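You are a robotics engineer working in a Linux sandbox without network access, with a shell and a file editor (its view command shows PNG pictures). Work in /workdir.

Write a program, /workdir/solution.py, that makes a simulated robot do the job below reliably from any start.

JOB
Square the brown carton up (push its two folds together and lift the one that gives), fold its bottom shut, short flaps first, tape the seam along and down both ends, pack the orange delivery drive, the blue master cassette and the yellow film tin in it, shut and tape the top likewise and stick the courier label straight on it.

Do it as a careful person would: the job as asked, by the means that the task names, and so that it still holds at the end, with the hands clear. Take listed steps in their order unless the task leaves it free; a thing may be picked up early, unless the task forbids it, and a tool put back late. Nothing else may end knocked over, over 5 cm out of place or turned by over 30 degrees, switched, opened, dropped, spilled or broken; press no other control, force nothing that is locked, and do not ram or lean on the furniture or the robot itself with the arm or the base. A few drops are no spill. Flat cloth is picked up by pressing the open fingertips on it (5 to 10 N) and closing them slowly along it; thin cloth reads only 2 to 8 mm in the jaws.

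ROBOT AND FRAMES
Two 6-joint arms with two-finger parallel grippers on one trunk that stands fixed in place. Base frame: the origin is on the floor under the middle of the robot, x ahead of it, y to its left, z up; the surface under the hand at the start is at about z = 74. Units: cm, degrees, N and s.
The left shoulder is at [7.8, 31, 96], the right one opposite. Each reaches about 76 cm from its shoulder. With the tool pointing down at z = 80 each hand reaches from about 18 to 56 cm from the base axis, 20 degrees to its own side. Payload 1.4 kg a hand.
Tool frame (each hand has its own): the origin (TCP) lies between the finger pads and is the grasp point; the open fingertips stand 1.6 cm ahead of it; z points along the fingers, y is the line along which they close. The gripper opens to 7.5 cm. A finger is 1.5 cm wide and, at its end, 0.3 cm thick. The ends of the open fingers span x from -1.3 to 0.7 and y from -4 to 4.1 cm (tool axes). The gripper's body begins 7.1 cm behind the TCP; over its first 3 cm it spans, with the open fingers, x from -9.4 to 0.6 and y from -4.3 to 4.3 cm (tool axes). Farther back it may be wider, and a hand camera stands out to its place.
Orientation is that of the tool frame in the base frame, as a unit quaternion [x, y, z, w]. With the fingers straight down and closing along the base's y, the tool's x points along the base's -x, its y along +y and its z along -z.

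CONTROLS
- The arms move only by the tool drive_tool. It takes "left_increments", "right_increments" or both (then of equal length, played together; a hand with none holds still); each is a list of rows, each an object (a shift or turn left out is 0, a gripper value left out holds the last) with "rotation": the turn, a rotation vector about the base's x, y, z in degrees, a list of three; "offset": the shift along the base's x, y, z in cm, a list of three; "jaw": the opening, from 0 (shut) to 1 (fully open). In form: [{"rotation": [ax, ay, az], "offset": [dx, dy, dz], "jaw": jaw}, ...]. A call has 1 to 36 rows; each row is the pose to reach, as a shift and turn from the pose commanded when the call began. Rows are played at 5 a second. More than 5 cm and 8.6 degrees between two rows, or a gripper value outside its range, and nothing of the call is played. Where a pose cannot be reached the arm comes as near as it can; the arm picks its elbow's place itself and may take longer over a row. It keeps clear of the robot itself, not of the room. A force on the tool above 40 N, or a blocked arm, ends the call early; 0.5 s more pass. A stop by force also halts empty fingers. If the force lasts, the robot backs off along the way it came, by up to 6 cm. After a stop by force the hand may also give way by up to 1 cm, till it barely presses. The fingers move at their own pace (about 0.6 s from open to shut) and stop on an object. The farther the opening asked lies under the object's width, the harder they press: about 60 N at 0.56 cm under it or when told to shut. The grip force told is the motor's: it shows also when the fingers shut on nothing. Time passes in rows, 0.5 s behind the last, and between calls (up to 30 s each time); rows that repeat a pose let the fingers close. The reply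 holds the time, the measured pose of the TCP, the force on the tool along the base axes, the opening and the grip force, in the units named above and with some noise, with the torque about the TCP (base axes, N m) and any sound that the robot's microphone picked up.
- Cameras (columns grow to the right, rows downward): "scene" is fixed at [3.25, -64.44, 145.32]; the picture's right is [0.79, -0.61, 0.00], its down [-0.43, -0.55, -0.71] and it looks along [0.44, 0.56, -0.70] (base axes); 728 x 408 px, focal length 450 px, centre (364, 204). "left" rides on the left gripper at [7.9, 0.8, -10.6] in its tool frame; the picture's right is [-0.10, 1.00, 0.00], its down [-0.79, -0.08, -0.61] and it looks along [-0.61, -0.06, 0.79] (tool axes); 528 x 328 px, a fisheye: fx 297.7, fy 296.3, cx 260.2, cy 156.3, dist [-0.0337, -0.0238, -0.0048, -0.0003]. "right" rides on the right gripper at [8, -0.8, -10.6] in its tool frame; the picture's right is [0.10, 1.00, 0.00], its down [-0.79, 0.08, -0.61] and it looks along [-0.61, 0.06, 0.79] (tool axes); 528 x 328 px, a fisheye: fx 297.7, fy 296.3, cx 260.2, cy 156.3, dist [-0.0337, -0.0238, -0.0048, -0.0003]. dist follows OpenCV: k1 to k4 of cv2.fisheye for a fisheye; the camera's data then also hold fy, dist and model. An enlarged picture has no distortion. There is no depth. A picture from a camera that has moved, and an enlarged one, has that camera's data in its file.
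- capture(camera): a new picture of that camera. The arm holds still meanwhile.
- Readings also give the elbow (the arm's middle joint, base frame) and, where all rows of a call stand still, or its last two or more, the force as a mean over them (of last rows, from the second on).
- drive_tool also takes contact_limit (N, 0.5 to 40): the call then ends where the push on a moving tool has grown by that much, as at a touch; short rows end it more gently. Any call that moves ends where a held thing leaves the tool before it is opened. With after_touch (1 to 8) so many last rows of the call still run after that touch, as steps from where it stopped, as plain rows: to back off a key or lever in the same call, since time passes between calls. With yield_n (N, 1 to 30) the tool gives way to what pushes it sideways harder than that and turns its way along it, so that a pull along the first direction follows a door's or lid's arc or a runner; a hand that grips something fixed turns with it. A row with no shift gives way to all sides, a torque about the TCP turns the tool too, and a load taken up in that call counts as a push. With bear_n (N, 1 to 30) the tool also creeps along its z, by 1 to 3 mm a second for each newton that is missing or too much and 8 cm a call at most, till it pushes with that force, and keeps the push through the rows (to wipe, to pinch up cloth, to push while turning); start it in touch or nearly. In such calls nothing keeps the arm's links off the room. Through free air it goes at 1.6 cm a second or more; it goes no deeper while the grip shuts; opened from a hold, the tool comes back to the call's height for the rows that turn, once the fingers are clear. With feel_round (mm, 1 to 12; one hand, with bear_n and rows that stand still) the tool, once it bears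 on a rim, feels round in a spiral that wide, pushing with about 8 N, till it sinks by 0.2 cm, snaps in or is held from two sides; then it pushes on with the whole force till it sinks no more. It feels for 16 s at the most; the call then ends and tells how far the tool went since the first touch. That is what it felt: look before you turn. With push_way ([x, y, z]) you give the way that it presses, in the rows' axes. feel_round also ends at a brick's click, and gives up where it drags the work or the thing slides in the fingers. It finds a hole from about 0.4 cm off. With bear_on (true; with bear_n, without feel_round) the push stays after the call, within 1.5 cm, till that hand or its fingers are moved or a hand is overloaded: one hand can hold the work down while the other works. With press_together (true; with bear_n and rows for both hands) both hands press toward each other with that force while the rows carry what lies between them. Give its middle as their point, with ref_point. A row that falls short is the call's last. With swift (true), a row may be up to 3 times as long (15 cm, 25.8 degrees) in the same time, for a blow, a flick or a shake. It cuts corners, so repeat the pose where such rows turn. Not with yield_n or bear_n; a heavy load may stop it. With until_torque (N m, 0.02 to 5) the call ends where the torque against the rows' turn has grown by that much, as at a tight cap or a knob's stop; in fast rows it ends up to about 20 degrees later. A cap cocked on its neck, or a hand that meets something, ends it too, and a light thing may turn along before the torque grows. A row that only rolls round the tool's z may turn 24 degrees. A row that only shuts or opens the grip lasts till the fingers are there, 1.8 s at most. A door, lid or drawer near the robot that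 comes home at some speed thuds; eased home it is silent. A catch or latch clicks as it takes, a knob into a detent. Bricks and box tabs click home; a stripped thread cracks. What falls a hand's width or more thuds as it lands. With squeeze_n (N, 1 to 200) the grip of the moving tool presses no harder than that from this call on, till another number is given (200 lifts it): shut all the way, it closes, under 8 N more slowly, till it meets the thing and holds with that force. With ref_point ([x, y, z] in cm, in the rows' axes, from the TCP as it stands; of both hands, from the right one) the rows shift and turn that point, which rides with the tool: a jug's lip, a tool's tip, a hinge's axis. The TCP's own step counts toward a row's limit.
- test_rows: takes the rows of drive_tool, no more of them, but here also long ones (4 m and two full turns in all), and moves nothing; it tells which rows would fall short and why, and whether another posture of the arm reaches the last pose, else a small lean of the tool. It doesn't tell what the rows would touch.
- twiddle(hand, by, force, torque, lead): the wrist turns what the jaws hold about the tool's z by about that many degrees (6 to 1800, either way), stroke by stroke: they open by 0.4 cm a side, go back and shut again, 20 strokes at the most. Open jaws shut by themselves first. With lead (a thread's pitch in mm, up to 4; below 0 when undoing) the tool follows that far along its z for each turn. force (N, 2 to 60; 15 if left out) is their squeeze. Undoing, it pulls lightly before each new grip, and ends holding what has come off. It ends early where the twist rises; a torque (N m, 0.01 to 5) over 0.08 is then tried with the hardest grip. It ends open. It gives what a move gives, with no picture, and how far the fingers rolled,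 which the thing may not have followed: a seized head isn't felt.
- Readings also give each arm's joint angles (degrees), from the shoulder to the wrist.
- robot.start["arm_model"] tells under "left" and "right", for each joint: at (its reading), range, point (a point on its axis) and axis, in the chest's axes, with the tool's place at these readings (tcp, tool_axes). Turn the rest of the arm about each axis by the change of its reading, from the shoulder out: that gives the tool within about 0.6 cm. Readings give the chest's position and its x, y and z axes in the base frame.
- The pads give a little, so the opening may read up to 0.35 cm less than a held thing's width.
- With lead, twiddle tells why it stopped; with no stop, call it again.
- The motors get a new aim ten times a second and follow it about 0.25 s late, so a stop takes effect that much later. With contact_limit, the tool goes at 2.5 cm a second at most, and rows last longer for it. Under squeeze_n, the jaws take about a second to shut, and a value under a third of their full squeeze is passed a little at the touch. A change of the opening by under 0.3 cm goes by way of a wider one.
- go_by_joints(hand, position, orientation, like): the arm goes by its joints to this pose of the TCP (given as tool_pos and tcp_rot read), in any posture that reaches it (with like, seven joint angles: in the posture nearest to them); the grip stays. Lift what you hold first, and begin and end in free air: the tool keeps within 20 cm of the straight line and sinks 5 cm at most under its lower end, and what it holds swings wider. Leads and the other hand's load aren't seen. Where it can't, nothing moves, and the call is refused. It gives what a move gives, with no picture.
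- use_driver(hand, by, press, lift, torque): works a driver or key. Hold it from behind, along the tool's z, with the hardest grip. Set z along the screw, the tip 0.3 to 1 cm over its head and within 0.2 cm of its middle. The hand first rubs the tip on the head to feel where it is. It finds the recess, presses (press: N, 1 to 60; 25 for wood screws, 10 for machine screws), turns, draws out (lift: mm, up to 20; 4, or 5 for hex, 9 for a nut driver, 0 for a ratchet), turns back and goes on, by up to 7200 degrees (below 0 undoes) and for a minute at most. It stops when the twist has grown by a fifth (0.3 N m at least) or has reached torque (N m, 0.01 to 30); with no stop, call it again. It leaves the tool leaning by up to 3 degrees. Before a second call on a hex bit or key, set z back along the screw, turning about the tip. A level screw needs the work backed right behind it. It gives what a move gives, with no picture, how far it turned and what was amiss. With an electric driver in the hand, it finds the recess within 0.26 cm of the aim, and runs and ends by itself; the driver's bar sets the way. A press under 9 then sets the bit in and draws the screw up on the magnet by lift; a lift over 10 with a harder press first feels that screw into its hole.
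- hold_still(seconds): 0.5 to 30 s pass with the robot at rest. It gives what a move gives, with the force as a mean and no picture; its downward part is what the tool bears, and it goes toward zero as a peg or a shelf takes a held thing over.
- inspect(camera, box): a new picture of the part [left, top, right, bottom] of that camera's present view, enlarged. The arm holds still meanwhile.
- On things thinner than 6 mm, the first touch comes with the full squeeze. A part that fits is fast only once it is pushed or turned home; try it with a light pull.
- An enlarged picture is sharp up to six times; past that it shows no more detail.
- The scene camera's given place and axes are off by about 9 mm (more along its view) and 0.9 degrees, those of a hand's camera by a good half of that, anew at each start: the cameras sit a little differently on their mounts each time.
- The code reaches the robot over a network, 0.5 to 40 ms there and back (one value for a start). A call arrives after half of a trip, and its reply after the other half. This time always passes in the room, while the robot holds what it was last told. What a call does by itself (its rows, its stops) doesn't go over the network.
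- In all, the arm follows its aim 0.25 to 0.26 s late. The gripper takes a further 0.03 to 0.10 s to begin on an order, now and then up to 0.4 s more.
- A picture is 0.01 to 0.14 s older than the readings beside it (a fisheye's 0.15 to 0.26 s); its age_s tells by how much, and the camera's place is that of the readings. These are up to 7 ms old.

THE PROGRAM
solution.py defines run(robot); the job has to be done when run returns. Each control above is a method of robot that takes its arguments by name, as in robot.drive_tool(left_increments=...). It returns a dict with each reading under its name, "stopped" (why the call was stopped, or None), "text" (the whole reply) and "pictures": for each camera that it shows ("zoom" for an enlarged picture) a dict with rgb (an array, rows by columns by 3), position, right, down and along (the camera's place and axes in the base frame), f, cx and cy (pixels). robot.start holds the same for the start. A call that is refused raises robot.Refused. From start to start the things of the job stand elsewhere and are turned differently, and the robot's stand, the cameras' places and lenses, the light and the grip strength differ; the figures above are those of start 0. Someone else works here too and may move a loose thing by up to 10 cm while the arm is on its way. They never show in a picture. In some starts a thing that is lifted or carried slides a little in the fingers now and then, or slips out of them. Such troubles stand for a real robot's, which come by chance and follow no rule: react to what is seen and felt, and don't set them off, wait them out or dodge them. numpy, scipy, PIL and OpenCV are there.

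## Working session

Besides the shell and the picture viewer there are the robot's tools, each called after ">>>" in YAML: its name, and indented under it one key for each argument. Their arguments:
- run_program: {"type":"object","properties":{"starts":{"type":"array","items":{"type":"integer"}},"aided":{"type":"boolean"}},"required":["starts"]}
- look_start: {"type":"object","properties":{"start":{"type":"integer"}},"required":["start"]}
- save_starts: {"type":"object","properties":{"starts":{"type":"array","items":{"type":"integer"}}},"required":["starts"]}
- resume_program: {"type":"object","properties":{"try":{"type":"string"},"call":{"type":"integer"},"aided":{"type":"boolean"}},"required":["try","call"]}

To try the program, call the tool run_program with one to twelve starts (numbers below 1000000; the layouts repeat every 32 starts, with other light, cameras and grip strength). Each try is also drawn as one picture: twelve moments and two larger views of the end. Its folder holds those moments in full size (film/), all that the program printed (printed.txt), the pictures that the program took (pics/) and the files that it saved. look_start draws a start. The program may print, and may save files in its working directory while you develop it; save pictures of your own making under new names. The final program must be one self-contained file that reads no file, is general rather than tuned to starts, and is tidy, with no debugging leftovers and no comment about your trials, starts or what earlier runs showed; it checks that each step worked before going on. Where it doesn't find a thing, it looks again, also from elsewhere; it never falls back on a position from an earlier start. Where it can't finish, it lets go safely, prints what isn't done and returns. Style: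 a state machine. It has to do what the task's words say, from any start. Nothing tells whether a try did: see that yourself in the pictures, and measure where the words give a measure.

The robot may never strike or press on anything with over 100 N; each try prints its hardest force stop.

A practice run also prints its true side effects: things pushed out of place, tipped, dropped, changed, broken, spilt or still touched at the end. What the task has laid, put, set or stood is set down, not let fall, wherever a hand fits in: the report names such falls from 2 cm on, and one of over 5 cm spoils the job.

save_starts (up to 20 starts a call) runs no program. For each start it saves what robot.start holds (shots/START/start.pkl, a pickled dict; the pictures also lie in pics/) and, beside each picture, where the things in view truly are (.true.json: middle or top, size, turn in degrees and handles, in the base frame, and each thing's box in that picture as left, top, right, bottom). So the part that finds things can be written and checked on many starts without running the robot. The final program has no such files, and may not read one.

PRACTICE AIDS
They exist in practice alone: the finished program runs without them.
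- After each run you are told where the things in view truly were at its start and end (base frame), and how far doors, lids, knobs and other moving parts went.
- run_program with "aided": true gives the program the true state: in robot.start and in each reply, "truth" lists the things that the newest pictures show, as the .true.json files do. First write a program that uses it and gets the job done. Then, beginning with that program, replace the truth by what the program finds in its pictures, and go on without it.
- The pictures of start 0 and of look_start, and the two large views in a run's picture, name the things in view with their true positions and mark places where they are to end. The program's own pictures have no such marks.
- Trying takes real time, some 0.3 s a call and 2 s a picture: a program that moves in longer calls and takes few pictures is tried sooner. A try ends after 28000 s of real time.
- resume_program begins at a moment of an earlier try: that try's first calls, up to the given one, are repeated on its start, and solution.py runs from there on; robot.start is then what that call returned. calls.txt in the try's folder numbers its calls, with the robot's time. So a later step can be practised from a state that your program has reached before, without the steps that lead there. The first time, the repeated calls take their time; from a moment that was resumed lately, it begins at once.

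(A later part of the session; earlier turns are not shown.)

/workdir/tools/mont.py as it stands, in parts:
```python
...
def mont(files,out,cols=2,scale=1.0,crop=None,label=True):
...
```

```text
truly, parts that move: brown carton back bottom flap turns from 90 (shut) to 0 (open) degrees: 0 at the start, -2.2 to 90.5 on the way, 90 at the end; brown carton right bottom flap turns from 90 (shut) to 0 (open) degrees: -0 at the start, -0 to 157.8 on the way, 89.7 at the end; brown carton back wall turns from 90 (shut) to 0 (open) degrees: 178 at the start, 67.6 to 178 on the way, 91 at the end; brown carton right wall turns from 90 (shut) to 0 (open) degrees: 2 at the start, 2 to 112.4 on the way, 89 at the end; brown carton front bottom flap turns from 90 (shut) to 0 (open) degrees: 0 at the start, -2.7 to 90.6 on the way, 90 at the end; brown carton left bottom flap turns from 90 (shut) to 0 (open) degrees: 0 at the start, 0 to 159 on the way, 89.7 at the end; brown carton back top flap turns from 90 (shut) to 0 (open) degrees: 0 at the start, -1.2 to 90.5 on the way, 90.3 at the end; brown carton left wall turns from 90 (shut) to 0 (open) degrees: 2 at the start, 2 to 112.4 on the way, 89 at the end

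start 309: the program ran to its end; ended at 806 s after 572 calls; force stops 0; side effects: none; picture: runs/089_start309/film.png
truly, at the start (base frame, cm): brown carton middle [37.8, -0.9, 74.2], turned -102.0 degrees; orange delivery drive middle [30.0, 23.2, 75.0], turned 100.0 degrees; brown carton inside top [33.7, 0.0, 80.8], turned -102.0 degrees; blue master cassette middle [42.3, 16.6, 74.8], turned -94.0 degrees; yellow film tin middle [56.6, 1.2, 75.0], turned -14.0 degrees; courier label middle [58.8, 19.4, 81.5], turned -95.0 degrees; brown carton back wall middle [35.1, -13.6, 75.0], turned to 178.0 degrees (shut 90.0, open 0.0); brown carton back bottom flap middle [27.2, -11.9, 75.0], turned to 0.0 degrees (shut 90.0, open 0.0); brown carton right wall middle [34.4, -17.1, 74.4], turned to 2.0 degrees (shut 90.0, open 0.0); brown carton right bottom flap middle [26.8, -15.4, 74.4], turned to -0.0 degrees (shut 90.0, open 0.0); brown carton back top flap middle [43.1, -15.3, 75.0], turned to 0.0 degrees (shut 90.0, open 0.0); brown carton front bottom flap middle [29.9, 0.8, 74.2], turned to 0.0 degrees (shut 90.0, open 0.0); brown carton right top flap middle [42.0, -18.6, 74.4], turned to -0.0 degrees (shut 90.0, open 0.0); brown carton left wall middle [38.6, 2.5, 74.8], turned to 2.0 degrees (shut 90.0, open 0.0); brown carton left bottom flap middle [31.0, 4.1, 74.8], turned to 0.0 degrees (shut 90.0, open 0.0); brown carton front top flap middle [45.8, -2.6, 74.2], turned to 0.0 degrees (shut 90.0, open 0.0)
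truly, at the end (base frame, cm): brown carton middle [45.8, 1.7, 79.0], turned -26.0 degrees; courier label middle [44.3, -5.0, 84.0], turned -116.0 degrees; red tape gun middle [42.0, -38.9, 76.9], turned 7.0 degrees; brown carton back wall middle [40.6, -10.6, 79.0], turned to 93.0 degrees (shut 90.0, open 0.0); brown carton back top flap middle [42.0, -7.6, 83.8], turned to 90.2 degrees (shut 90.0, open 0.0); yellow t-shirt middle [47.8, 61.3, 77.2], its own corners (two of the hem, then the upper outer ends) [[45.4, 58.6, 74.1], [46.4, 64.4, 74.1], [44.9, 70.4, 74.1], [52.4, 56.6, 74.1]], the middle of its top edge [49.0, 63.0, 79.8], 20% lying open; brown carton back bottom flap middle [42.0, -7.6, 74.2], turned to 90.0 degrees (shut 90.0, open 0.0); brown carton left top flap middle [37.1, -1.3, 83.4], turned to 90.0 degrees (shut 90.0, open 0.0); brown carton right wall middle [52.4, -8.9, 79.0], turned to 87.0 degrees (shut 90.0, open 0.0); label feeder middle [62.1, 19.1, 77.7], turned -95.0 degrees; brown carton front top flap middle [44.4, -1.3, 83.8], turned to 90.3 degrees (shut 90.0, open 0.0); brown carton left wall middle [34.0, 0.0, 79.0], turned to 87.0 degrees (shut 90.0, open 0.0)
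truly, parts that move: brown carton back wall turns from 90 (shut) to 0 (open) degrees: 178 at the start, 66.8 to 178 on the way, 93 at the end; brown carton back bottom flap turns from 90 (shut) to 0 (open) degrees: 0 at the start, -3.6 to 90.7 on the way, 90 at the end; brown carton right wall turns from 90 (shut) to 0 (open) degrees: 2 at the start, 2 to 113.2 on the way, 87 at the end; brown carton right bottom flap turns from 90 (shut) to 0 (open) degrees: -0 at the start, -0 to 158.1 on the way, 89.8 at the end; brown carton back top flap turns from 90 (shut) to 0 (open) degrees: 0 at the start, -1.5 to 90.4 on the way, 90.2 at the end; brown carton front bottom flap turns from 90 (shut) to 0 (open) degrees: 0 at the start, -1.9 to 90.6 on the way, 90 at the end; brown carton right top flap turns from 90 (shut) to 0 (open) degrees: -0 at the start, -0 to 156.6 on the way, 90 at the end; brown carton left wall turns from 90 (shut) to 0 (open) degrees: 2 at the start, 2 to 113.2 on the way, 87 at the end

start 310: the program ran to its end; ended at 839 s after 608 calls; force stops 0; side effects: none; picture: runs/089_start310/film.png
truly, at the start (base frame, cm): brown carton middle [46.5, -14.6, 74.2], turned -102.0 degrees; orange delivery drive middle [41.0, 3.9, 75.0], turned 10.0 degrees; brown carton inside top [42.3, -13.7, 80.8], turned -102.0 degrees; blue master cassette middle [41.8, 20.2, 74.8], turned -176.0 degrees; yellow film tin middle [52.6, 3.0, 75.0], turned -7.0 degrees; courier label middle [61.6, 10.3, 81.5], turned -73.0 degrees; brown carton front bottom flap middle [38.5, -12.9, 74.2], turned to 0.0 degrees (shut 90.0, open 0.0); brown carton left bottom flap middle [39.6, -9.5, 74.8], turned to 0.0 degrees (shut 90.0, open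 0.0); brown carton back bottom flap middle [35.7, -25.6, 75.0], turned to 0.0 degrees (shut 90.0, open 0.0); brown carton right bottom flap middle [35.4, -29.1, 74.4], turned to -0.0 degrees (shut 90.0, open 0.0); brown carton left wall middle [47.2, -11.2, 74.8], turned to 2.0 degrees (shut 90.0, open 0.0); brown carton back wall middle [43.7, -27.3, 75.0], turned to 178.0 degrees (shut 90.0, open 0.0); brown carton right wall middle [42.9, -30.8, 74.4], turned to 2.0 degrees (shut 90.0, open 0.0); brown carton left top flap middle [54.8, -12.8, 74.8], turned to 0.0 degrees (shut 90.0, open 0.0); brown carton front top flap middle [54.4, -16.4, 74.2], turned to 0.0 degrees (shut 90.0, open 0.0); brown carton back top flap middle [51.6, -29.0, 75.0], turned to 0.0 degrees (shut 90.0, open 0.0)
truly, at the end (base frame, cm): brown carton middle [45.9, 1.3, 79.0], turned -26.0 degrees; courier label middle [44.5, -5.4, 84.0], turned -115.0 degrees; red tape gun middle [53.7, -43.9, 76.9], turned -3.0 degrees; brown carton back wall middle [40.7, -11.1, 79.0], turned to 93.0 degrees (shut 90.0, open 0.0); brown carton back top flap middle [42.1, -8.1, 83.8], turned to 90.1 degrees (shut 90.0, open 0.0); brown carton right top flap middle [49.4, -8.0, 83.4], turned to 90.0 degrees (shut 90.0, open 0.0); brown carton left top flap middle [37.2, -1.8, 83.4], turned to 90.0 degrees (shut 90.0, open 0.0); brown carton back bottom flap middle [42.1, -8.1, 74.2], turned to 90.0 degrees (shut 90.0, open 0.0); brown carton right wall middle [52.5, -9.3, 79.0], turned to 87.0 degrees (shut 90.0, open 0.0); yellow t-shirt middle [57.8, 56.3, 77.2], its own corners (two of the hem, then the upper outer ends) [[55.4, 53.6, 74.1], [56.4, 59.4, 74.1], [54.9, 65.4, 74.1], [62.4, 51.6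, 74.1]], the middle of its top edge [59.0, 58.0, 79.8], 20% lying open; brown carton front top flap middle [44.5, -1.7, 83.8], turned to 90.3 degrees (shut 90.0, open 0.0); brown carton left wall middle [34.1, -0.5, 79.0], turned to 87.0 degrees (shut 90.0, open 0.0); label feeder middle [64.7, 11.3, 77.7], turned -73.0 degrees
truly, parts that move: brown carton front bottom flap turns from 90 (shut) to 0 (open) degrees: 0 at the start, -1.5 to 90.5 on the way, 90 at the end; brown carton left bottom flap turns from 90 (shut) to 0 (open) degrees: 0 at the start, 0 to 158.1 on the way, 89.7 at the end; brown carton back bottom flap turns from 90 (shut) to 0 (open) degrees: 0 at the start, -2.1 to 90.5 on the way, 90 at the end; brown carton right bottom flap turns from 90 (shut) to 0 (open) degrees: -0 at the start, -0 to 158.3 on the way, 89.7 at the end; brown carton left wall turns from 90 (shut) to 0 (open) degrees: 2 at the start, 2 to 111.9 on the way, 87 at the end; brown carton back wall turns from 90 (shut) to 0 (open) degrees: 178 at the start, 68.1 to 178 on the way, 93 at the end; brown carton right wall turns from 90 (shut) to 0 (open) degrees: 2 at the start, 2 to 111.9 on the way, 87 at the end; brown carton left top flap turns from 90 (shut) to 0 (open) degrees: 0 at the start, 0 to 159.4 on the way, 90 at the end

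start 311: the program ran to its end; ended at 837 s after 596 calls; force stops 0; side effects: none; picture: runs/089_start311/film.png
truly, at the start (base frame, cm): brown carton middle [50.3, -8.2, 74.2], turned -62.0 degrees; orange delivery drive middle [49.5, 12.3, 75.0], turned -140.0 degrees; brown carton inside top [46.6, -10.2, 80.8], turned -62.0 degrees; blue master cassette middle [50.9, 27.2, 74.8], turned 61.0 degrees; yellow film tin middle [63.3, 18.5, 75.0], turned 38.0 degrees; courier label middle [74.8, 17.0, 81.5], turned -81.0 degrees; brown carton left bottom flap middle [41.8, -8.8, 74.8], turned to 0.0 degrees (shut 90.0, open 0.0); brown carton front bottom flap middle [43.1, -12.1, 74.2], turned to 0.0 degrees (shut 90.0, open 0.0); brown carton left wall middle [48.6, -5.1, 74.8], turned to 2.0 degrees (shut 90.0, open 0.0); brown carton back bottom flap middle [49.3, -23.5, 75.0], turned to 0.0 degrees (shut 90.0, open 0.0); brown carton back wall middle [56.5, -19.7, 75.0], turned to 178.0 degrees (shut 90.0, open 0.0); brown carton left top flap middle [55.4, -1.5, 74.8], turned to 0.0 degrees (shut 90.0, open 0.0); brown carton front top flap middle [57.4, -4.4, 74.2], turned to 0.0 degrees (shut 90.0, open 0.0); yellow t-shirt middle [62.8, 61.3, 77.2], its own corners (two of the hem, then the upper outer ends) [[60.4, 58.6, 74.1], [61.4, 64.4, 74.1], [59.9, 70.4, 74.1], [67.4, 56.6, 74.1]], the middle of its top edge [64.0, 63.0, 79.8], 20% lying open; brown carton back top flap middle [63.6, -15.8, 75.0], turned to 0.0 degrees (shut 90.0, open 0.0); red tape gun middle [57.9, -39.1, 76.9], turned -4.0 degrees
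truly, at the end (base frame, cm): brown carton middle [43.3, -8.7, 79.0], turned 154.0 degrees; courier label middle [46.4, -2.3, 84.0], turned -116.0 degrees; red tape gun middle [57.1, -39.9, 76.9], turned -1.0 degrees; brown carton front top flap middle [44.8, -5.7, 83.8], turned to 90.3 degrees (shut 90.0, open 0.0); brown carton right top flap middle [39.8, 0.6, 83.3], turned to 91.6 degrees (shut 90.0, open 0.0); brown carton right wall middle [36.8, 1.9, 79.0], turned to 87.0 degrees (shut 90.0, open 0.0); brown carton back wall middle [48.6, 3.6, 79.0], turned to 93.0 degrees (shut 90.0, open 0.0); brown carton back top flap middle [47.1, 0.6, 83.8], turned to 90.3 degrees (shut 90.0, open 0.0); brown carton left wall middle [55.1, -7.0, 79.0], turned to 87.0 degrees (shut 90.0, open 0.0); brown carton back bottom flap middle [47.1, 0.6, 74.2], turned to 90.0 degrees (shut 90.0, open 0.0); yellow t-shirt middle [62.8, 61.3, 77.2], its own corners (two of the hem, then the upper outer ends) [[60.4, 58.6, 74.1], [61.4, 64.4, 74.1], [59.9, 70.4, 74.1], [67.4, 56.6, 74.1]], the middle of its top edge [64.0, 63.0, 79.8], 20% lying open
truly, parts that move: brown carton left bottom flap turns from 90 (shut) to 0 (open) degrees: 0 at the start, 0 to 159.2 on the way, 89.7 at the end; brown carton front bottom flap turns from 90 (shut) to 0 (open) degrees: 0 at the start, -1.8 to 90.7 on the way, 90 at the end; brown carton left wall turns from 90 (shut) to 0 (open) degrees: 2 at the start, 2 to 112 on the way, 87 at the end; brown carton back bottom flap turns from 90 (shut) to 0 (open) degrees: 0 at the start, 0 to 90.7 on the way, 90 at the end; brown carton back wall turns from 90 (shut) to 0 (open) degrees: 178 at the start, 68 to 178 on the way, 93 at the end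; brown carton left top flap turns from 90 (shut) to 0 (open) degrees: 0 at the start, 0 to 157 on the way, 90 at the end; brown carton front top flap turns from 90 (shut) to 0 (open) degrees: 0 at the start, -1.6 to 90.4 on the way, 90.3 at the end; brown carton back top flap turns from 90 (shut) to 0 (open) degrees: 0 at the start, -1.6 to 90.5 on the way, 90.3 at the end
```

```bash
cd /workdir; cmp solution.py old/final_089.py && echo same; wc -l solution.py; ls runs | grep '^089' ; ls runs/089_start300 runs/089_start300/film; cat tools/mont.py
```

```text
same
2178 solution.py
089_start300
089_start301
089_start302
089_start303
089_start304
089_start305
089_start306
089_start307
089_start308
089_start309
089_start310
089_start311
runs/089_start300:
calls.txt
film
film.png
pics
printed.txt
solution.py

runs/089_start300/film:
00_0s.png
01_49s.png
02_96s.png
03_131s.png
04_202s.png
05_281s.png
06_411s.png
07_493s.png
08_598s.png
09_641s.png
10_773s.png
11_887s.png
import sys,cv2,numpy as np
def mont(files,out,cols=2,scale=1.0,crop=None,label=True):
    ims=[]
    for f in files:
        im=cv2.imread(f) if isinstance(f,str) else f
        if crop: im=im[crop[1]:crop[3],crop[0]:crop[2]]
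        im=cv2.resize(im,None,fx=scale,fy=scale,interpolation=cv2.INTER_CUBIC if scale>1 else cv2.INTER_AREA)
        if label and isinstance(f,str): cv2.putText(im,f[-28:],(3,12),0,0.4,(0,255,255),1)
        ims.append(im)
    h=max(i.shape[0] for i in ims);w=max(i.shape[1] for i in ims)
    rows=(len(ims)+cols-1)//cols
    M=np.zeros((rows*h,cols*w,3),np.uint8)
    for k,i in enumerate(ims):
        M[k//cols*h:k//cols*h+i.shape[0],k%cols*w:k%cols*w+i.shape[1]]=i
    cv2.imwrite(out,M)
if __name__=='__main__':
    import argparse
    a=argparse.ArgumentParser();a.add_argument('out');a.add_argument('files',nargs='+');a.add_argument('-c',type=int,default=2);a.add_argument('-s',type=float,default=1);a.add_argument('--crop',type=int,nargs=4)
    a=a.parse_args();mont(a.files,a.out,a.c,a.s,a.crop)
```

```bash
cd /workdir; python3 -c "
import cv2
im=cv2.imread('runs/089_start300/film.png');print(im.shape)
im=cv2.imread('runs/089_start300/film/11_887s.png');print(im.shape)
"; ls runs/089_start300/pics | tail -8; tail -15 runs/089_start300/printed.txt
```

```text
(1000, 1280, 3)
(400, 640, 3)
651_scene.json
651_scene.png
654_right.json
654_right.png
657_right.json
657_right.png
667_right.json
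667_right.png
```

View /workdir/runs/089_start300/film.png

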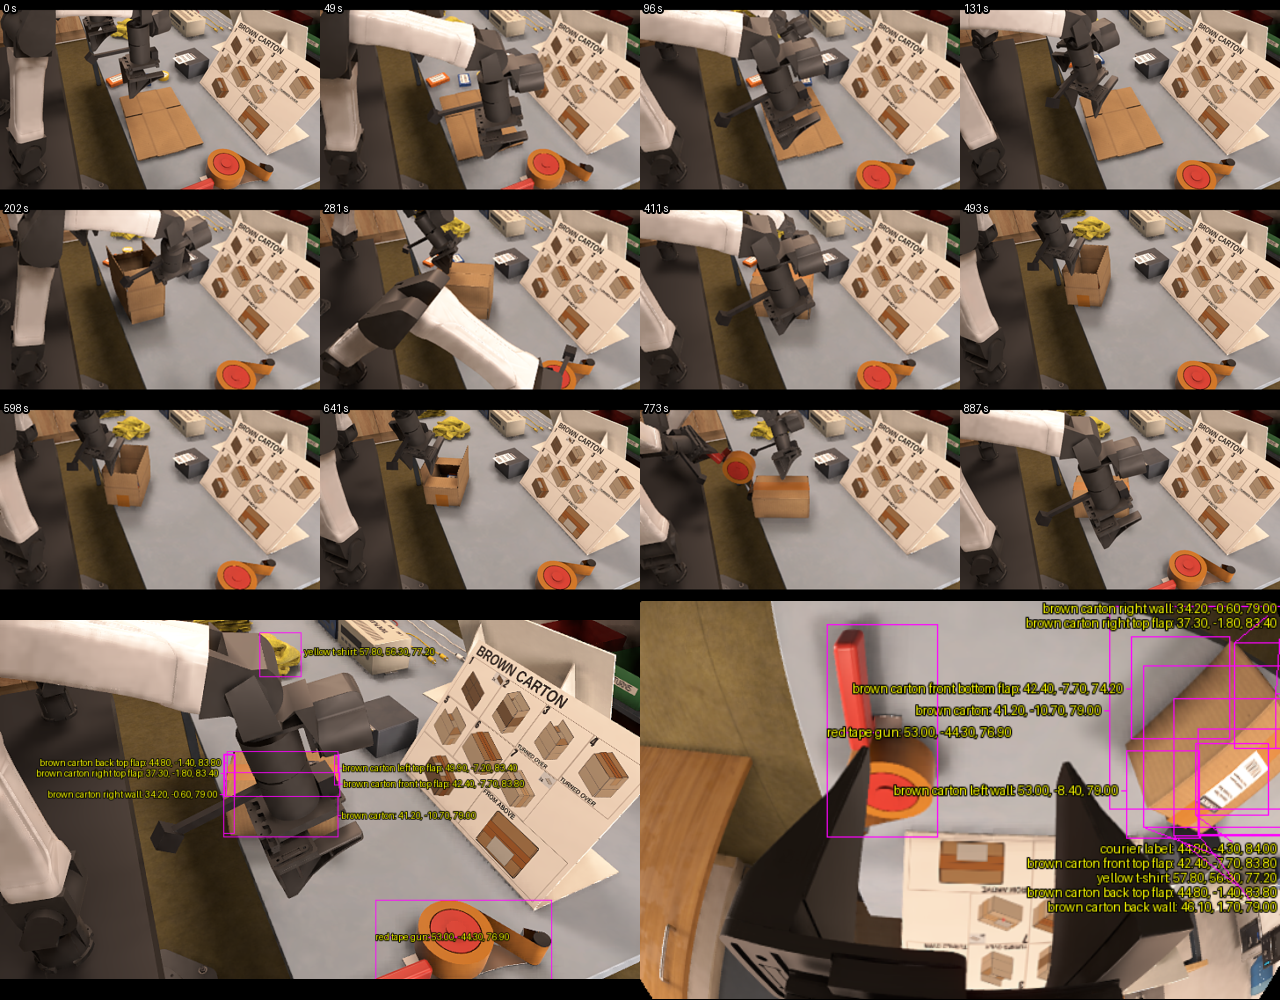

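```bash
cd /workdir; F=""; for s in 300 301 302 303 304 305 306 307 308 309 310 311; do F="$F $(ls runs/089_start$s/pics/*.png | sort -t/ -k4 -n | tail -1)"; done; echo $F; python3 tools/mont.py /tmp/end089.png $F -c 3 -s 1.0; for s in 300 301 302 303 304 305 306 307 308 309 310 311; do echo "$s: $(tail -2 runs/089_start$s/printed.txt | tr '\n' '|')"; done
```

```text
runs/089_start300/pics/667_right.png runs/089_start301/pics/643_right.png runs/089_start302/pics/640_right.png runs/089_start303/pics/748_right.png runs/089_start304/pics/773_right.png runs/089_start305/pics/717_right.png runs/089_start306/pics/655_right.png runs/089_start307/pics/643_right.png runs/089_start308/pics/637_right.png runs/089_start309/pics/612_right.png runs/089_start310/pics/650_right.png runs/089_start311/pics/637_right.png
300: 
301: 
302: 
303: take_gun: stopped in row 6 (right hand): the held thing left the tool; the commanded pose is now the measured one|tape: a pose was out of reach|
304: tape: stopped in row 1 (right hand): the held thing left the tool; the commanded pose is now the measured one|pick_up: stopped in row 3 (left hand): the held thing left the tool; the commanded pose is now the measured one|
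305: square_up: the carton did not open|
306: 
307: 
308: 
309: 
310: 
311: 
```

View /tmp/end089.png

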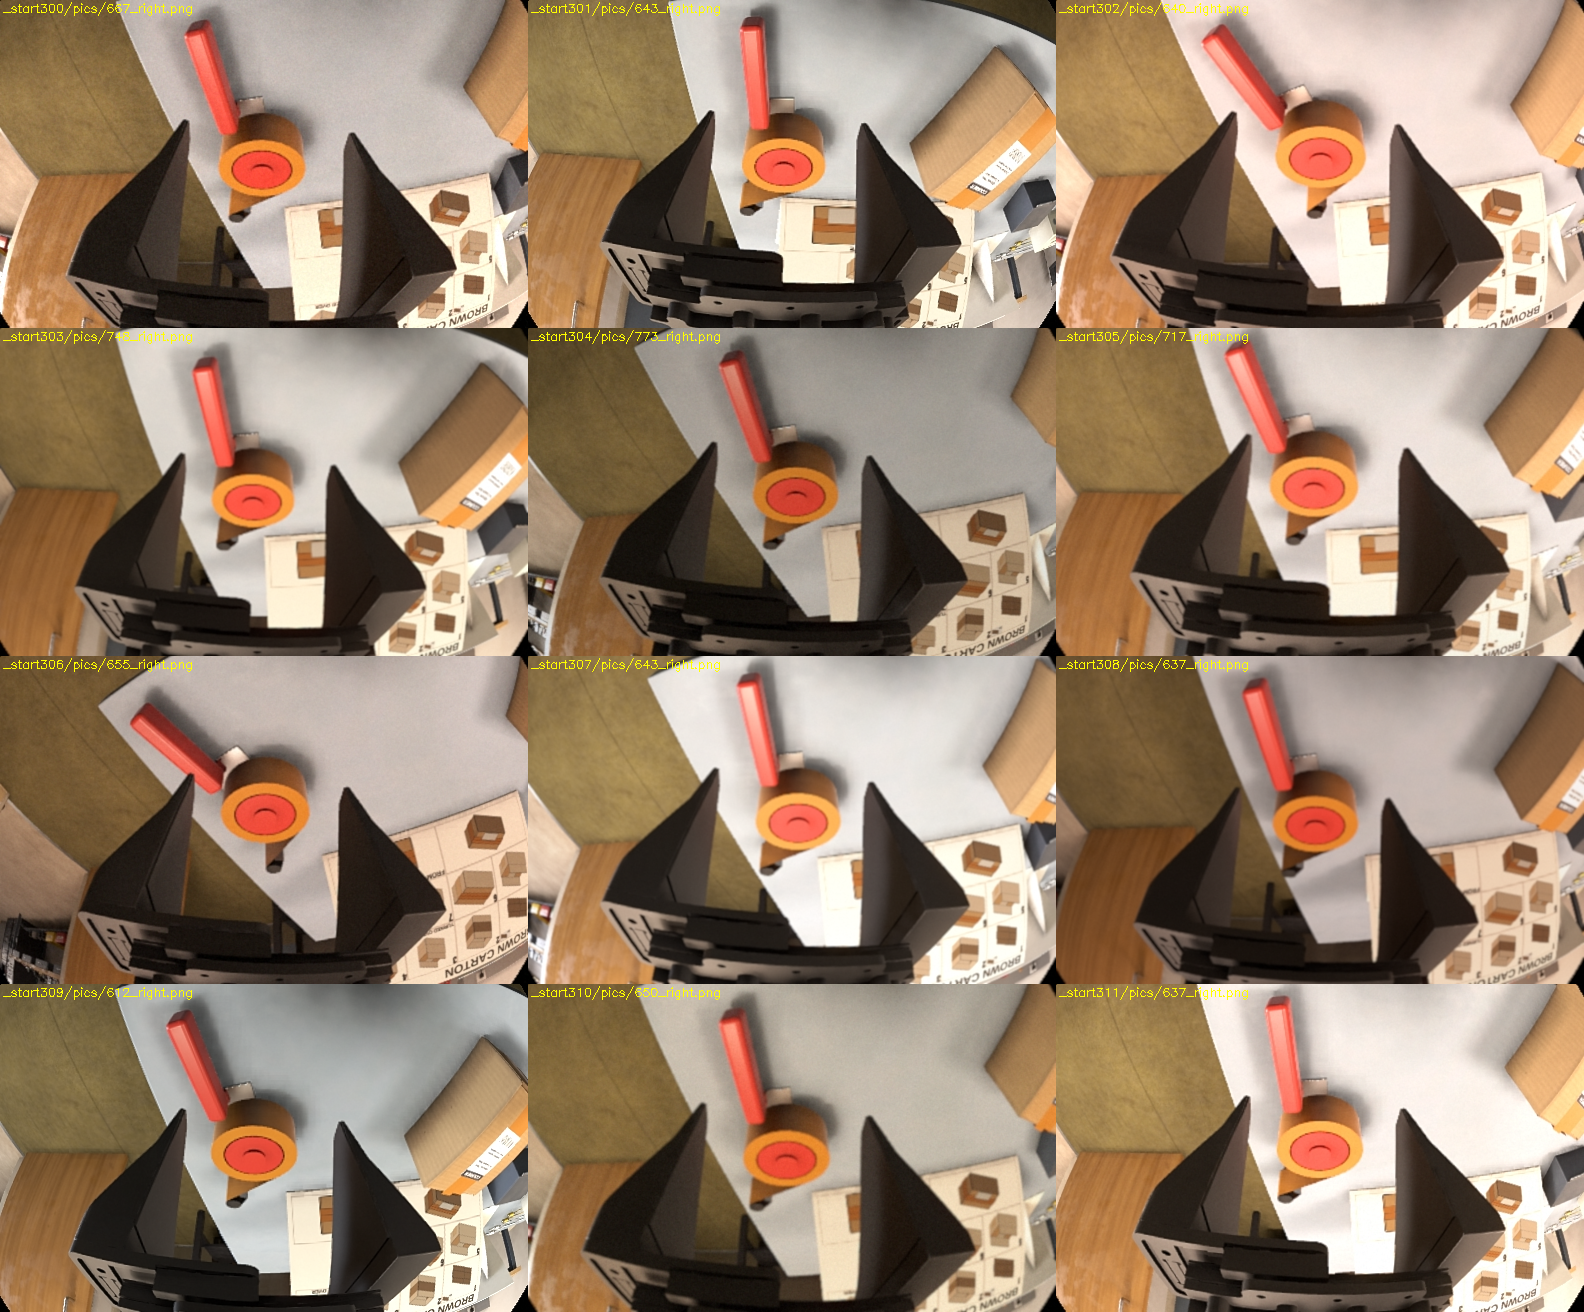

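```bash
cd /workdir; ls runs/089_start300/pics/*.png | sed 's/.*\///' | tr '\n' ' '; echo; grep -n "def check_tape" -A48 solution.py | head -120; grep -n "def check_label" -A30 solution.py
```

```text
000_left.png 000_right.png 000_scene.png 004_left.png 005_right.png 008_scene.png 012_left.png 013_right.png 018_left.png 019_right.png 024_left.png 025_right.png 029_left.png 030_right.png 035_left.png 036_right.png 041_left.png 042_right.png 046_right.png 049_left.png 053_left.png 056_left.png 060_left.png 063_right.png 076_right.png 081_left.png 091_left.png 095_left.png 098_left.png 103_left.png 107_left.png 117_left.png 121_left.png 131_left.png 136_left.png 137_right.png 139_scene.png 147_left.png 148_right.png 150_scene.png 169_left.png 170_right.png 172_scene.png 185_left.png 186_right.png 188_scene.png 201_left.png 202_right.png 204_scene.png 216_left.png 217_right.png 219_scene.png 231_right.png 234_right.png 241_left.png 246_left.png 317_left.png 318_right.png 321_scene.png 325_right.png 328_left.png 341_left.png 342_right.png 344_scene.png 358_left.png 359_right.png 362_scene.png 366_left.png 369_left.png 376_left.png 385_left.png 389_left.png 390_right.png 392_scene.png 396_left.png 399_left.png 406_left.png 415_left.png 419_left.png 420_right.png 422_scene.png 426_left.png 429_left.png 438_left.png 441_left.png 449_left.png 453_right.png 463_left.png 468_left.png 469_right.png 471_scene.png 478_left.png 479_right.png 481_scene.png 493_left.png 494_right.png 496_scene.png 507_left.png 508_right.png 510_scene.png 522_right.png 525_right.png 532_left.png 537_left.png 609_left.png 610_right.png 612_scene.png 616_right.png 619_left.png 625_left.png 631_left.png 635_right.png 648_left.png 649_right.png 651_scene.png 654_right.png 657_right.png 667_right.png 
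1965:    def check_tape(self):
1966-        """Look for gaps in the tape, along the seam and down both ends, and feel whether it holds the flaps down."""
1967-        carton, eyes = self.carton, self.eyes
1968-        views = eyes.locate(carton)
1969-        lid = self.facing(0, carton.lid)
1970-        far, near = (lid @ Pose(R=turn(Z, yaw)) @ Pose(10.35 * X, turn(Y, 90)) for yaw in (0, 180))
1971-        views += eyes.lookout({"right": far @ (15 * Z)}, 7, aside=90, lean=0) + eyes.lookout({"left": near.p}, 7, lean=30)
1972-        stretches = (eyes.tape_contrast(views, lid, range(-9, 10)), eyes.tape_contrast(views, near, (1, 2, 3)),
1973-                     np.nan_to_num(eyes.tape_contrast(views, far, (1, 2, 3))) + self.far_end_heard)
1974-        if self.feel(carton.lid + 1.2):
1975-            carton.taped = False
1976-            raise Trouble("the tape does not hold the flaps")
1977-        if any((np.maximum(contrast[1:], contrast[:-1]) < 0.12).any() for contrast in stretches):
1978-            self.mended[carton.floored] += 1
1979-            if self.mended[carton.floored] < 3:
1980-                return self.long_flaps
1981-            print("Not done: the tape seems to have a gap.")
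1982-        return self.take_label if carton.floored else self.turn_over
1983-
1984-    def feel(self, height):
1985-        """Tells whether the left fingertips meet a long flap on their way down to a height."""
1986-        def plan(pitch):
1987-            return within(self.facing(0, height), *({"left": finger("left", (0, 3, z), pitch)} for z in (6, 0)))
1988-
1989-        over, down = self.pilot.steps(plan, pitch=(15, 25, 35))
1990-        self.pilot.go(over, {"left": 0})
1991-        self.arms.move(down, speed=6, dwell=1)
1992-        push = self.arms.push("left")
1993-        self.arms.move(over)
1994-        return push[2] < -4.5
1995-
1996-    # ---- turning over and packing
1997-
1998-    def turn_over(self):
1999-        """Lift the carton by the long flaps that it stands on, so that it swings round, and set it on its bottom."""
2000-        carton, others = self.carton, self.pilot.solids(self.carton)
2001-        self.swing(self.tape_place, (3.0, 12.0))
2002-        begin, swept = self.facing(0), slab(range(0, 19, 2), (-8, 0, 8), [5])
2003-        frame = max((level(*begin.p[:2], yaw) for yaw in (0, -10, -20, -30)), key=lambda f: min(others.distance(f @ swept).min(), 0))
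2004-        way = ((-2.8, 3.8), (-1.5, 7), (0, 11), (-2, 13.7), (-2, 16.5), (0, 19.7), (2.8, 19.7), (2.8, 12.7))
2005-        self.carry(begin @ Pose((-2.8, 0, 3.8)), *(frame @ Pose((x, 0, z)) for x, z in way))
2006-        carton.floored, carton.taped, carton.short, carton.long = True, False, 0, 0
2007-        self.eyes.locate(carton)
2008-        if self.feel(carton.lid + carton.FLAP - 2.3):
2009-            carton.floored, carton.taped, carton.short, carton.long = False, True, 90, 90
2010-            raise Trouble("the carton did not swing round")
2011-        return self.pick_up
2012-
2013-    @staticmethod
2161:    def check_label(self):
2162-        views = self.eyes.locate(self.carton)
2163-        match, skew = max(self.eyes.find_label([view], self.facing(0, self.carton.lid)) for view in views)
2164-        if match < 0.25 or abs(skew) > 8:
2165-            print("Not done: the label does not lie straight on the lid.")
2166-        return self.tidy
2167-
2168-    def tidy(self):
2169-        """Slide the gun back to where it lay and take the hands away."""
2170-        self.eyes.locate(self.gun, ["right"])
2171-        if (self.gun.frame.gap(self.gun_home) > (2.5, 12)).any():
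2172-            self.slide_gun(self.gun_home)
2173-        self.pilot.park()
2174-        return None
2175-
2176-
2177-def run(robot):
2178-    Job(robot).run()
```

```bash
cd /workdir; F=""; for s in 300 301 302 303 304 305 306 307 308 309 310 311; do F="$F $(ls runs/089_start$s/pics/*_scene.png | sort -t/ -k4 -n | tail -1)"; done; python3 tools/mont.py /tmp/end089b.png $F -c 4 -s 1.8 --crop 210 100 430 290
```

```text
(no output)
```

View /tmp/end089b.png

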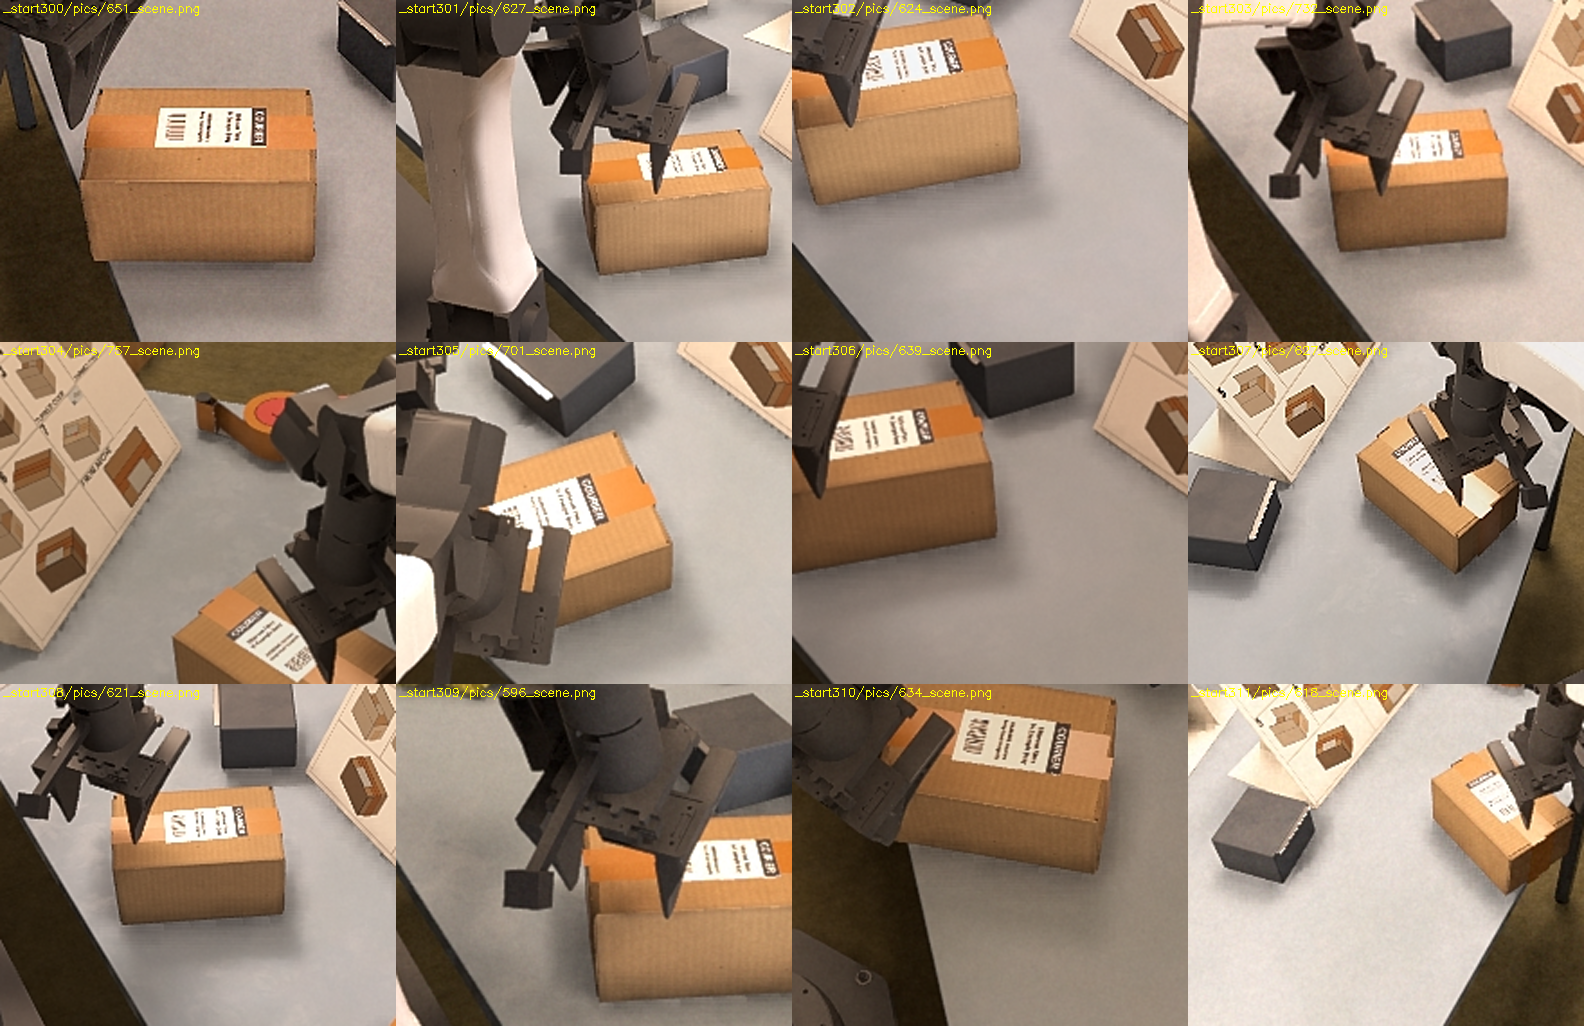

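```bash
cd /workdir; cat > /tmp/ends.py <<'E'
import glob,sys,os
sys.path.insert(0,'tools')
from mont import mont
run=sys.argv[1]
R=[];L=[]
for d in sorted(glob.glob(f'runs/{run}_start*')):
    fs=sorted(glob.glob(d+'/pics/*.png'),key=lambda f:int(os.path.basename(f).split('_')[0]))
    sc=[i for i,f in enumerate(fs) if 'scene' in f]
    i=sc[-2]
    R.append(fs[i+1]);L.append(fs[i+2])
mont(R,'/tmp/endsR.png',3,0.9);mont(L,'/tmp/endsL.png',3,0.9)
E
python3 /tmp/ends.py 089
```

```text
(no output)
```

View /tmp/endsR.png

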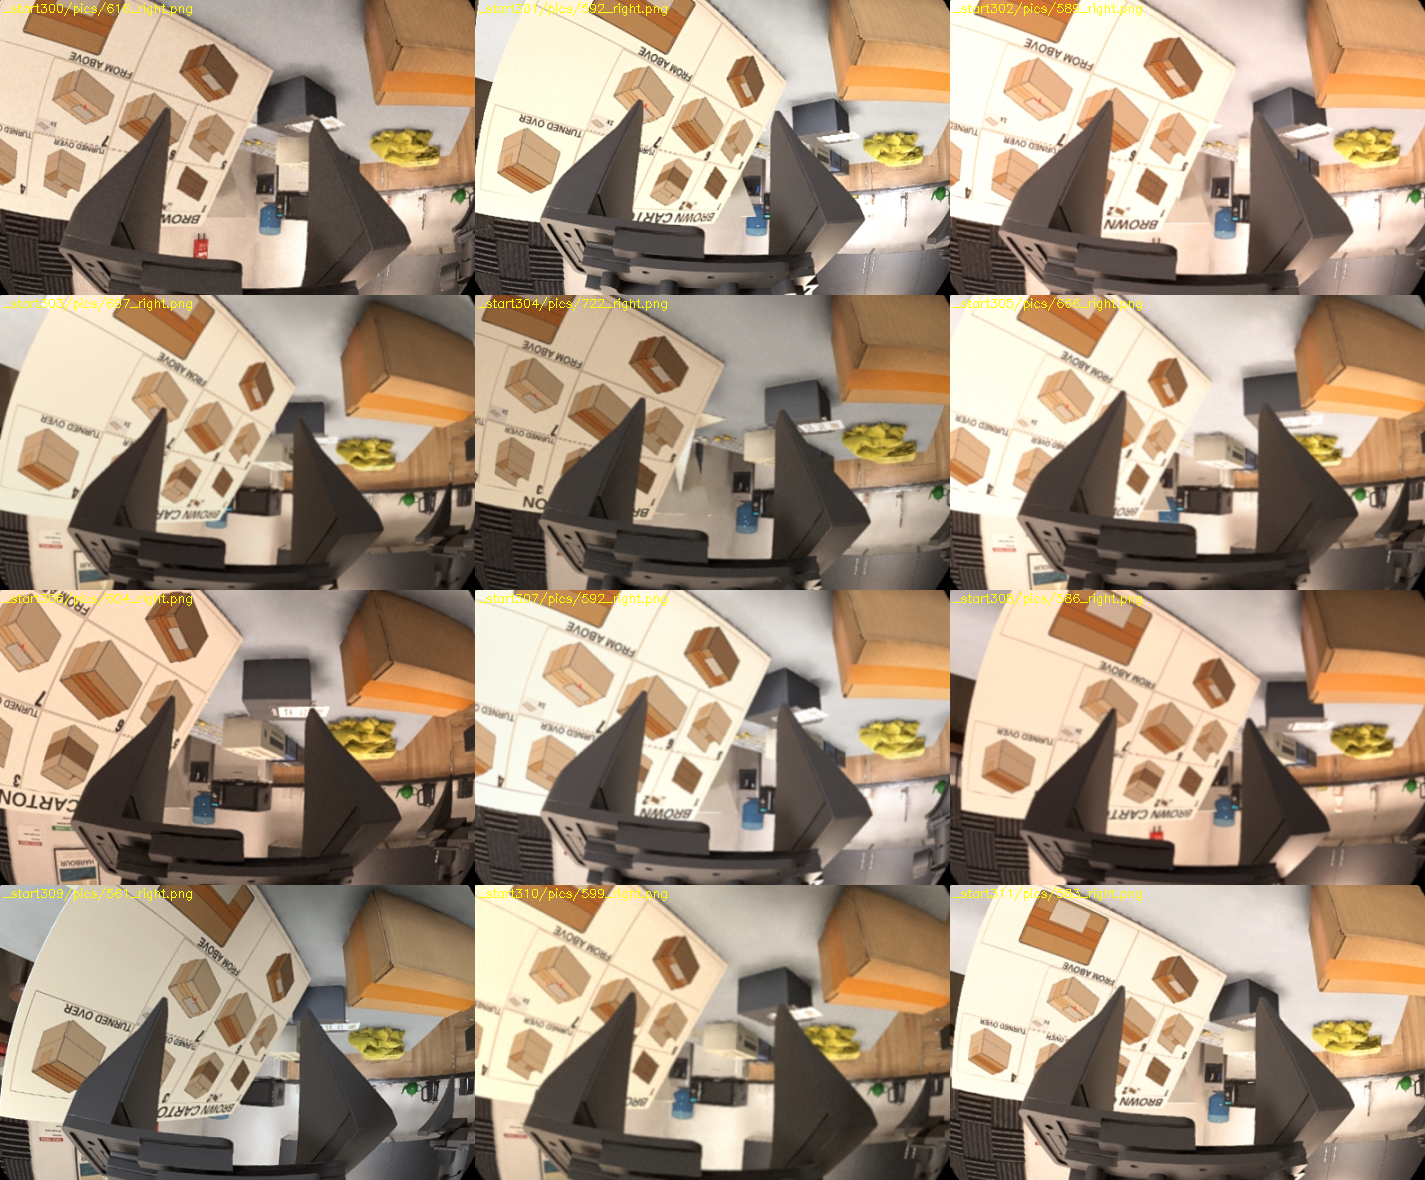

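View /tmp/endsL.png

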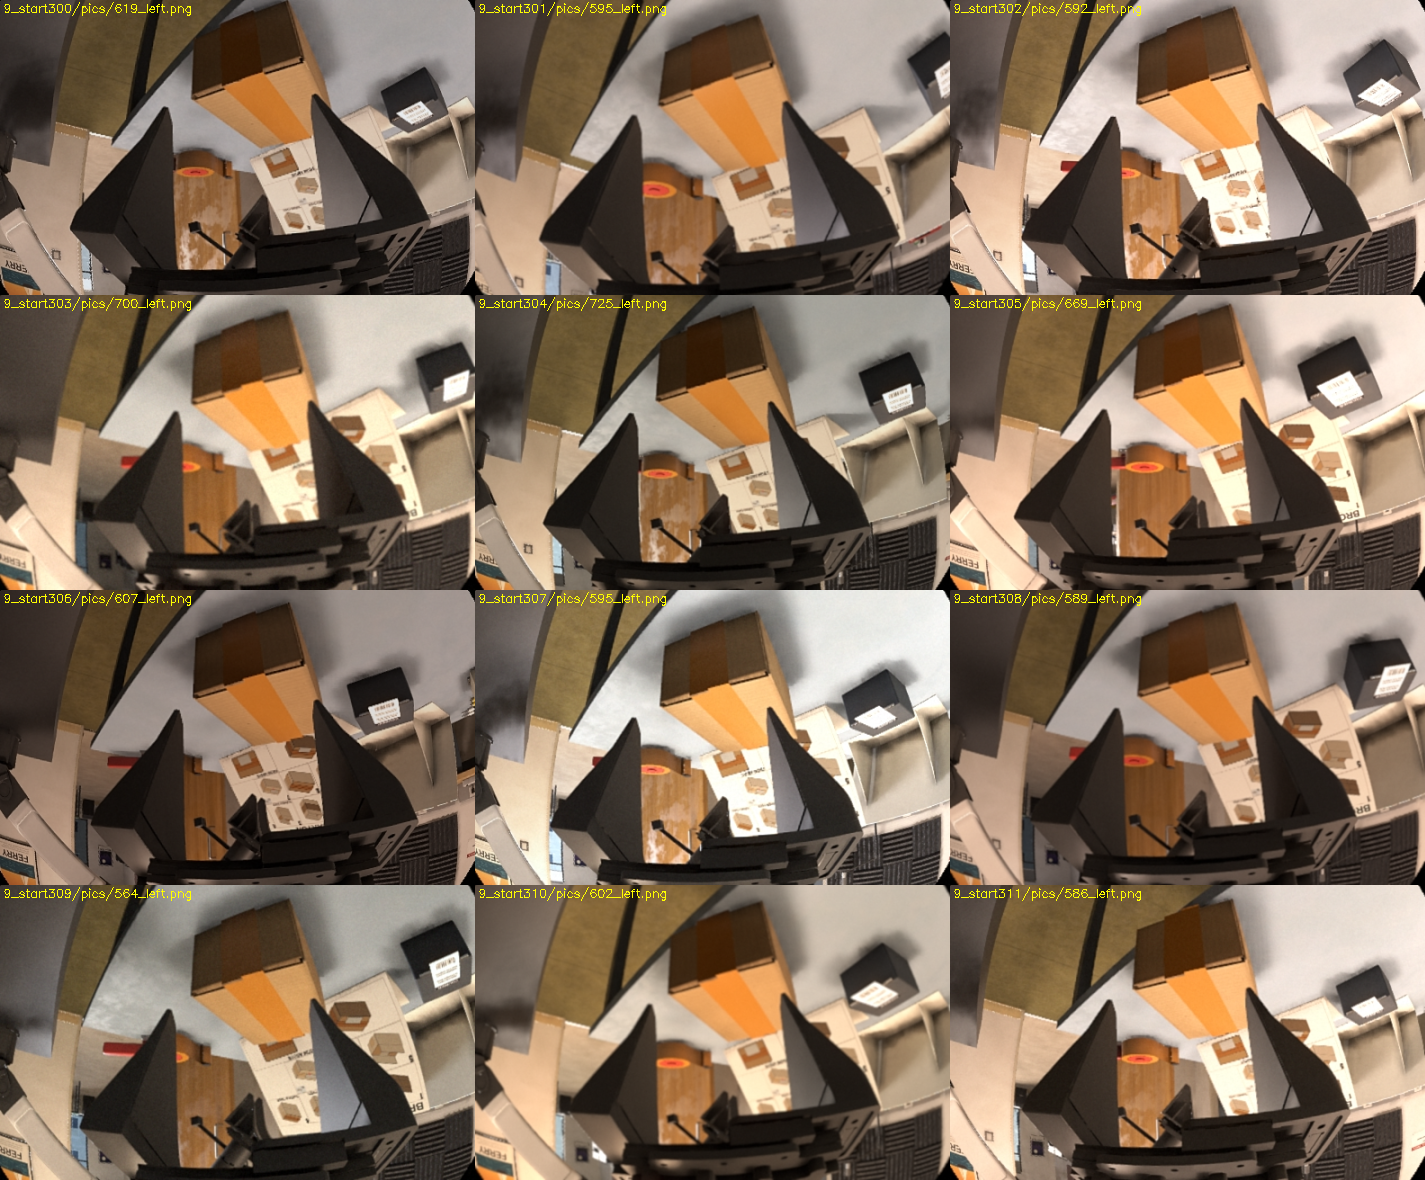

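```bash
cd /workdir; cat > /tmp/ends2.py <<'E'
import glob,sys,os
sys.path.insert(0,'tools')
from mont import mont
run=sys.argv[1]
R=[]
for d in sorted(glob.glob(f'runs/{run}_start*')):
    fs=sorted(glob.glob(d+'/pics/*.png'),key=lambda f:int(os.path.basename(f).split('_')[0]))
    sc=[i for i,f in enumerate(fs) if 'scene' in f]
    R.append(fs[sc[-2]+1])
mont(R,'/tmp/endsZ.png',4,2.6,crop=(365,0,485,155))
E
python3 /tmp/ends2.py 089
```

```text
(no output)
```

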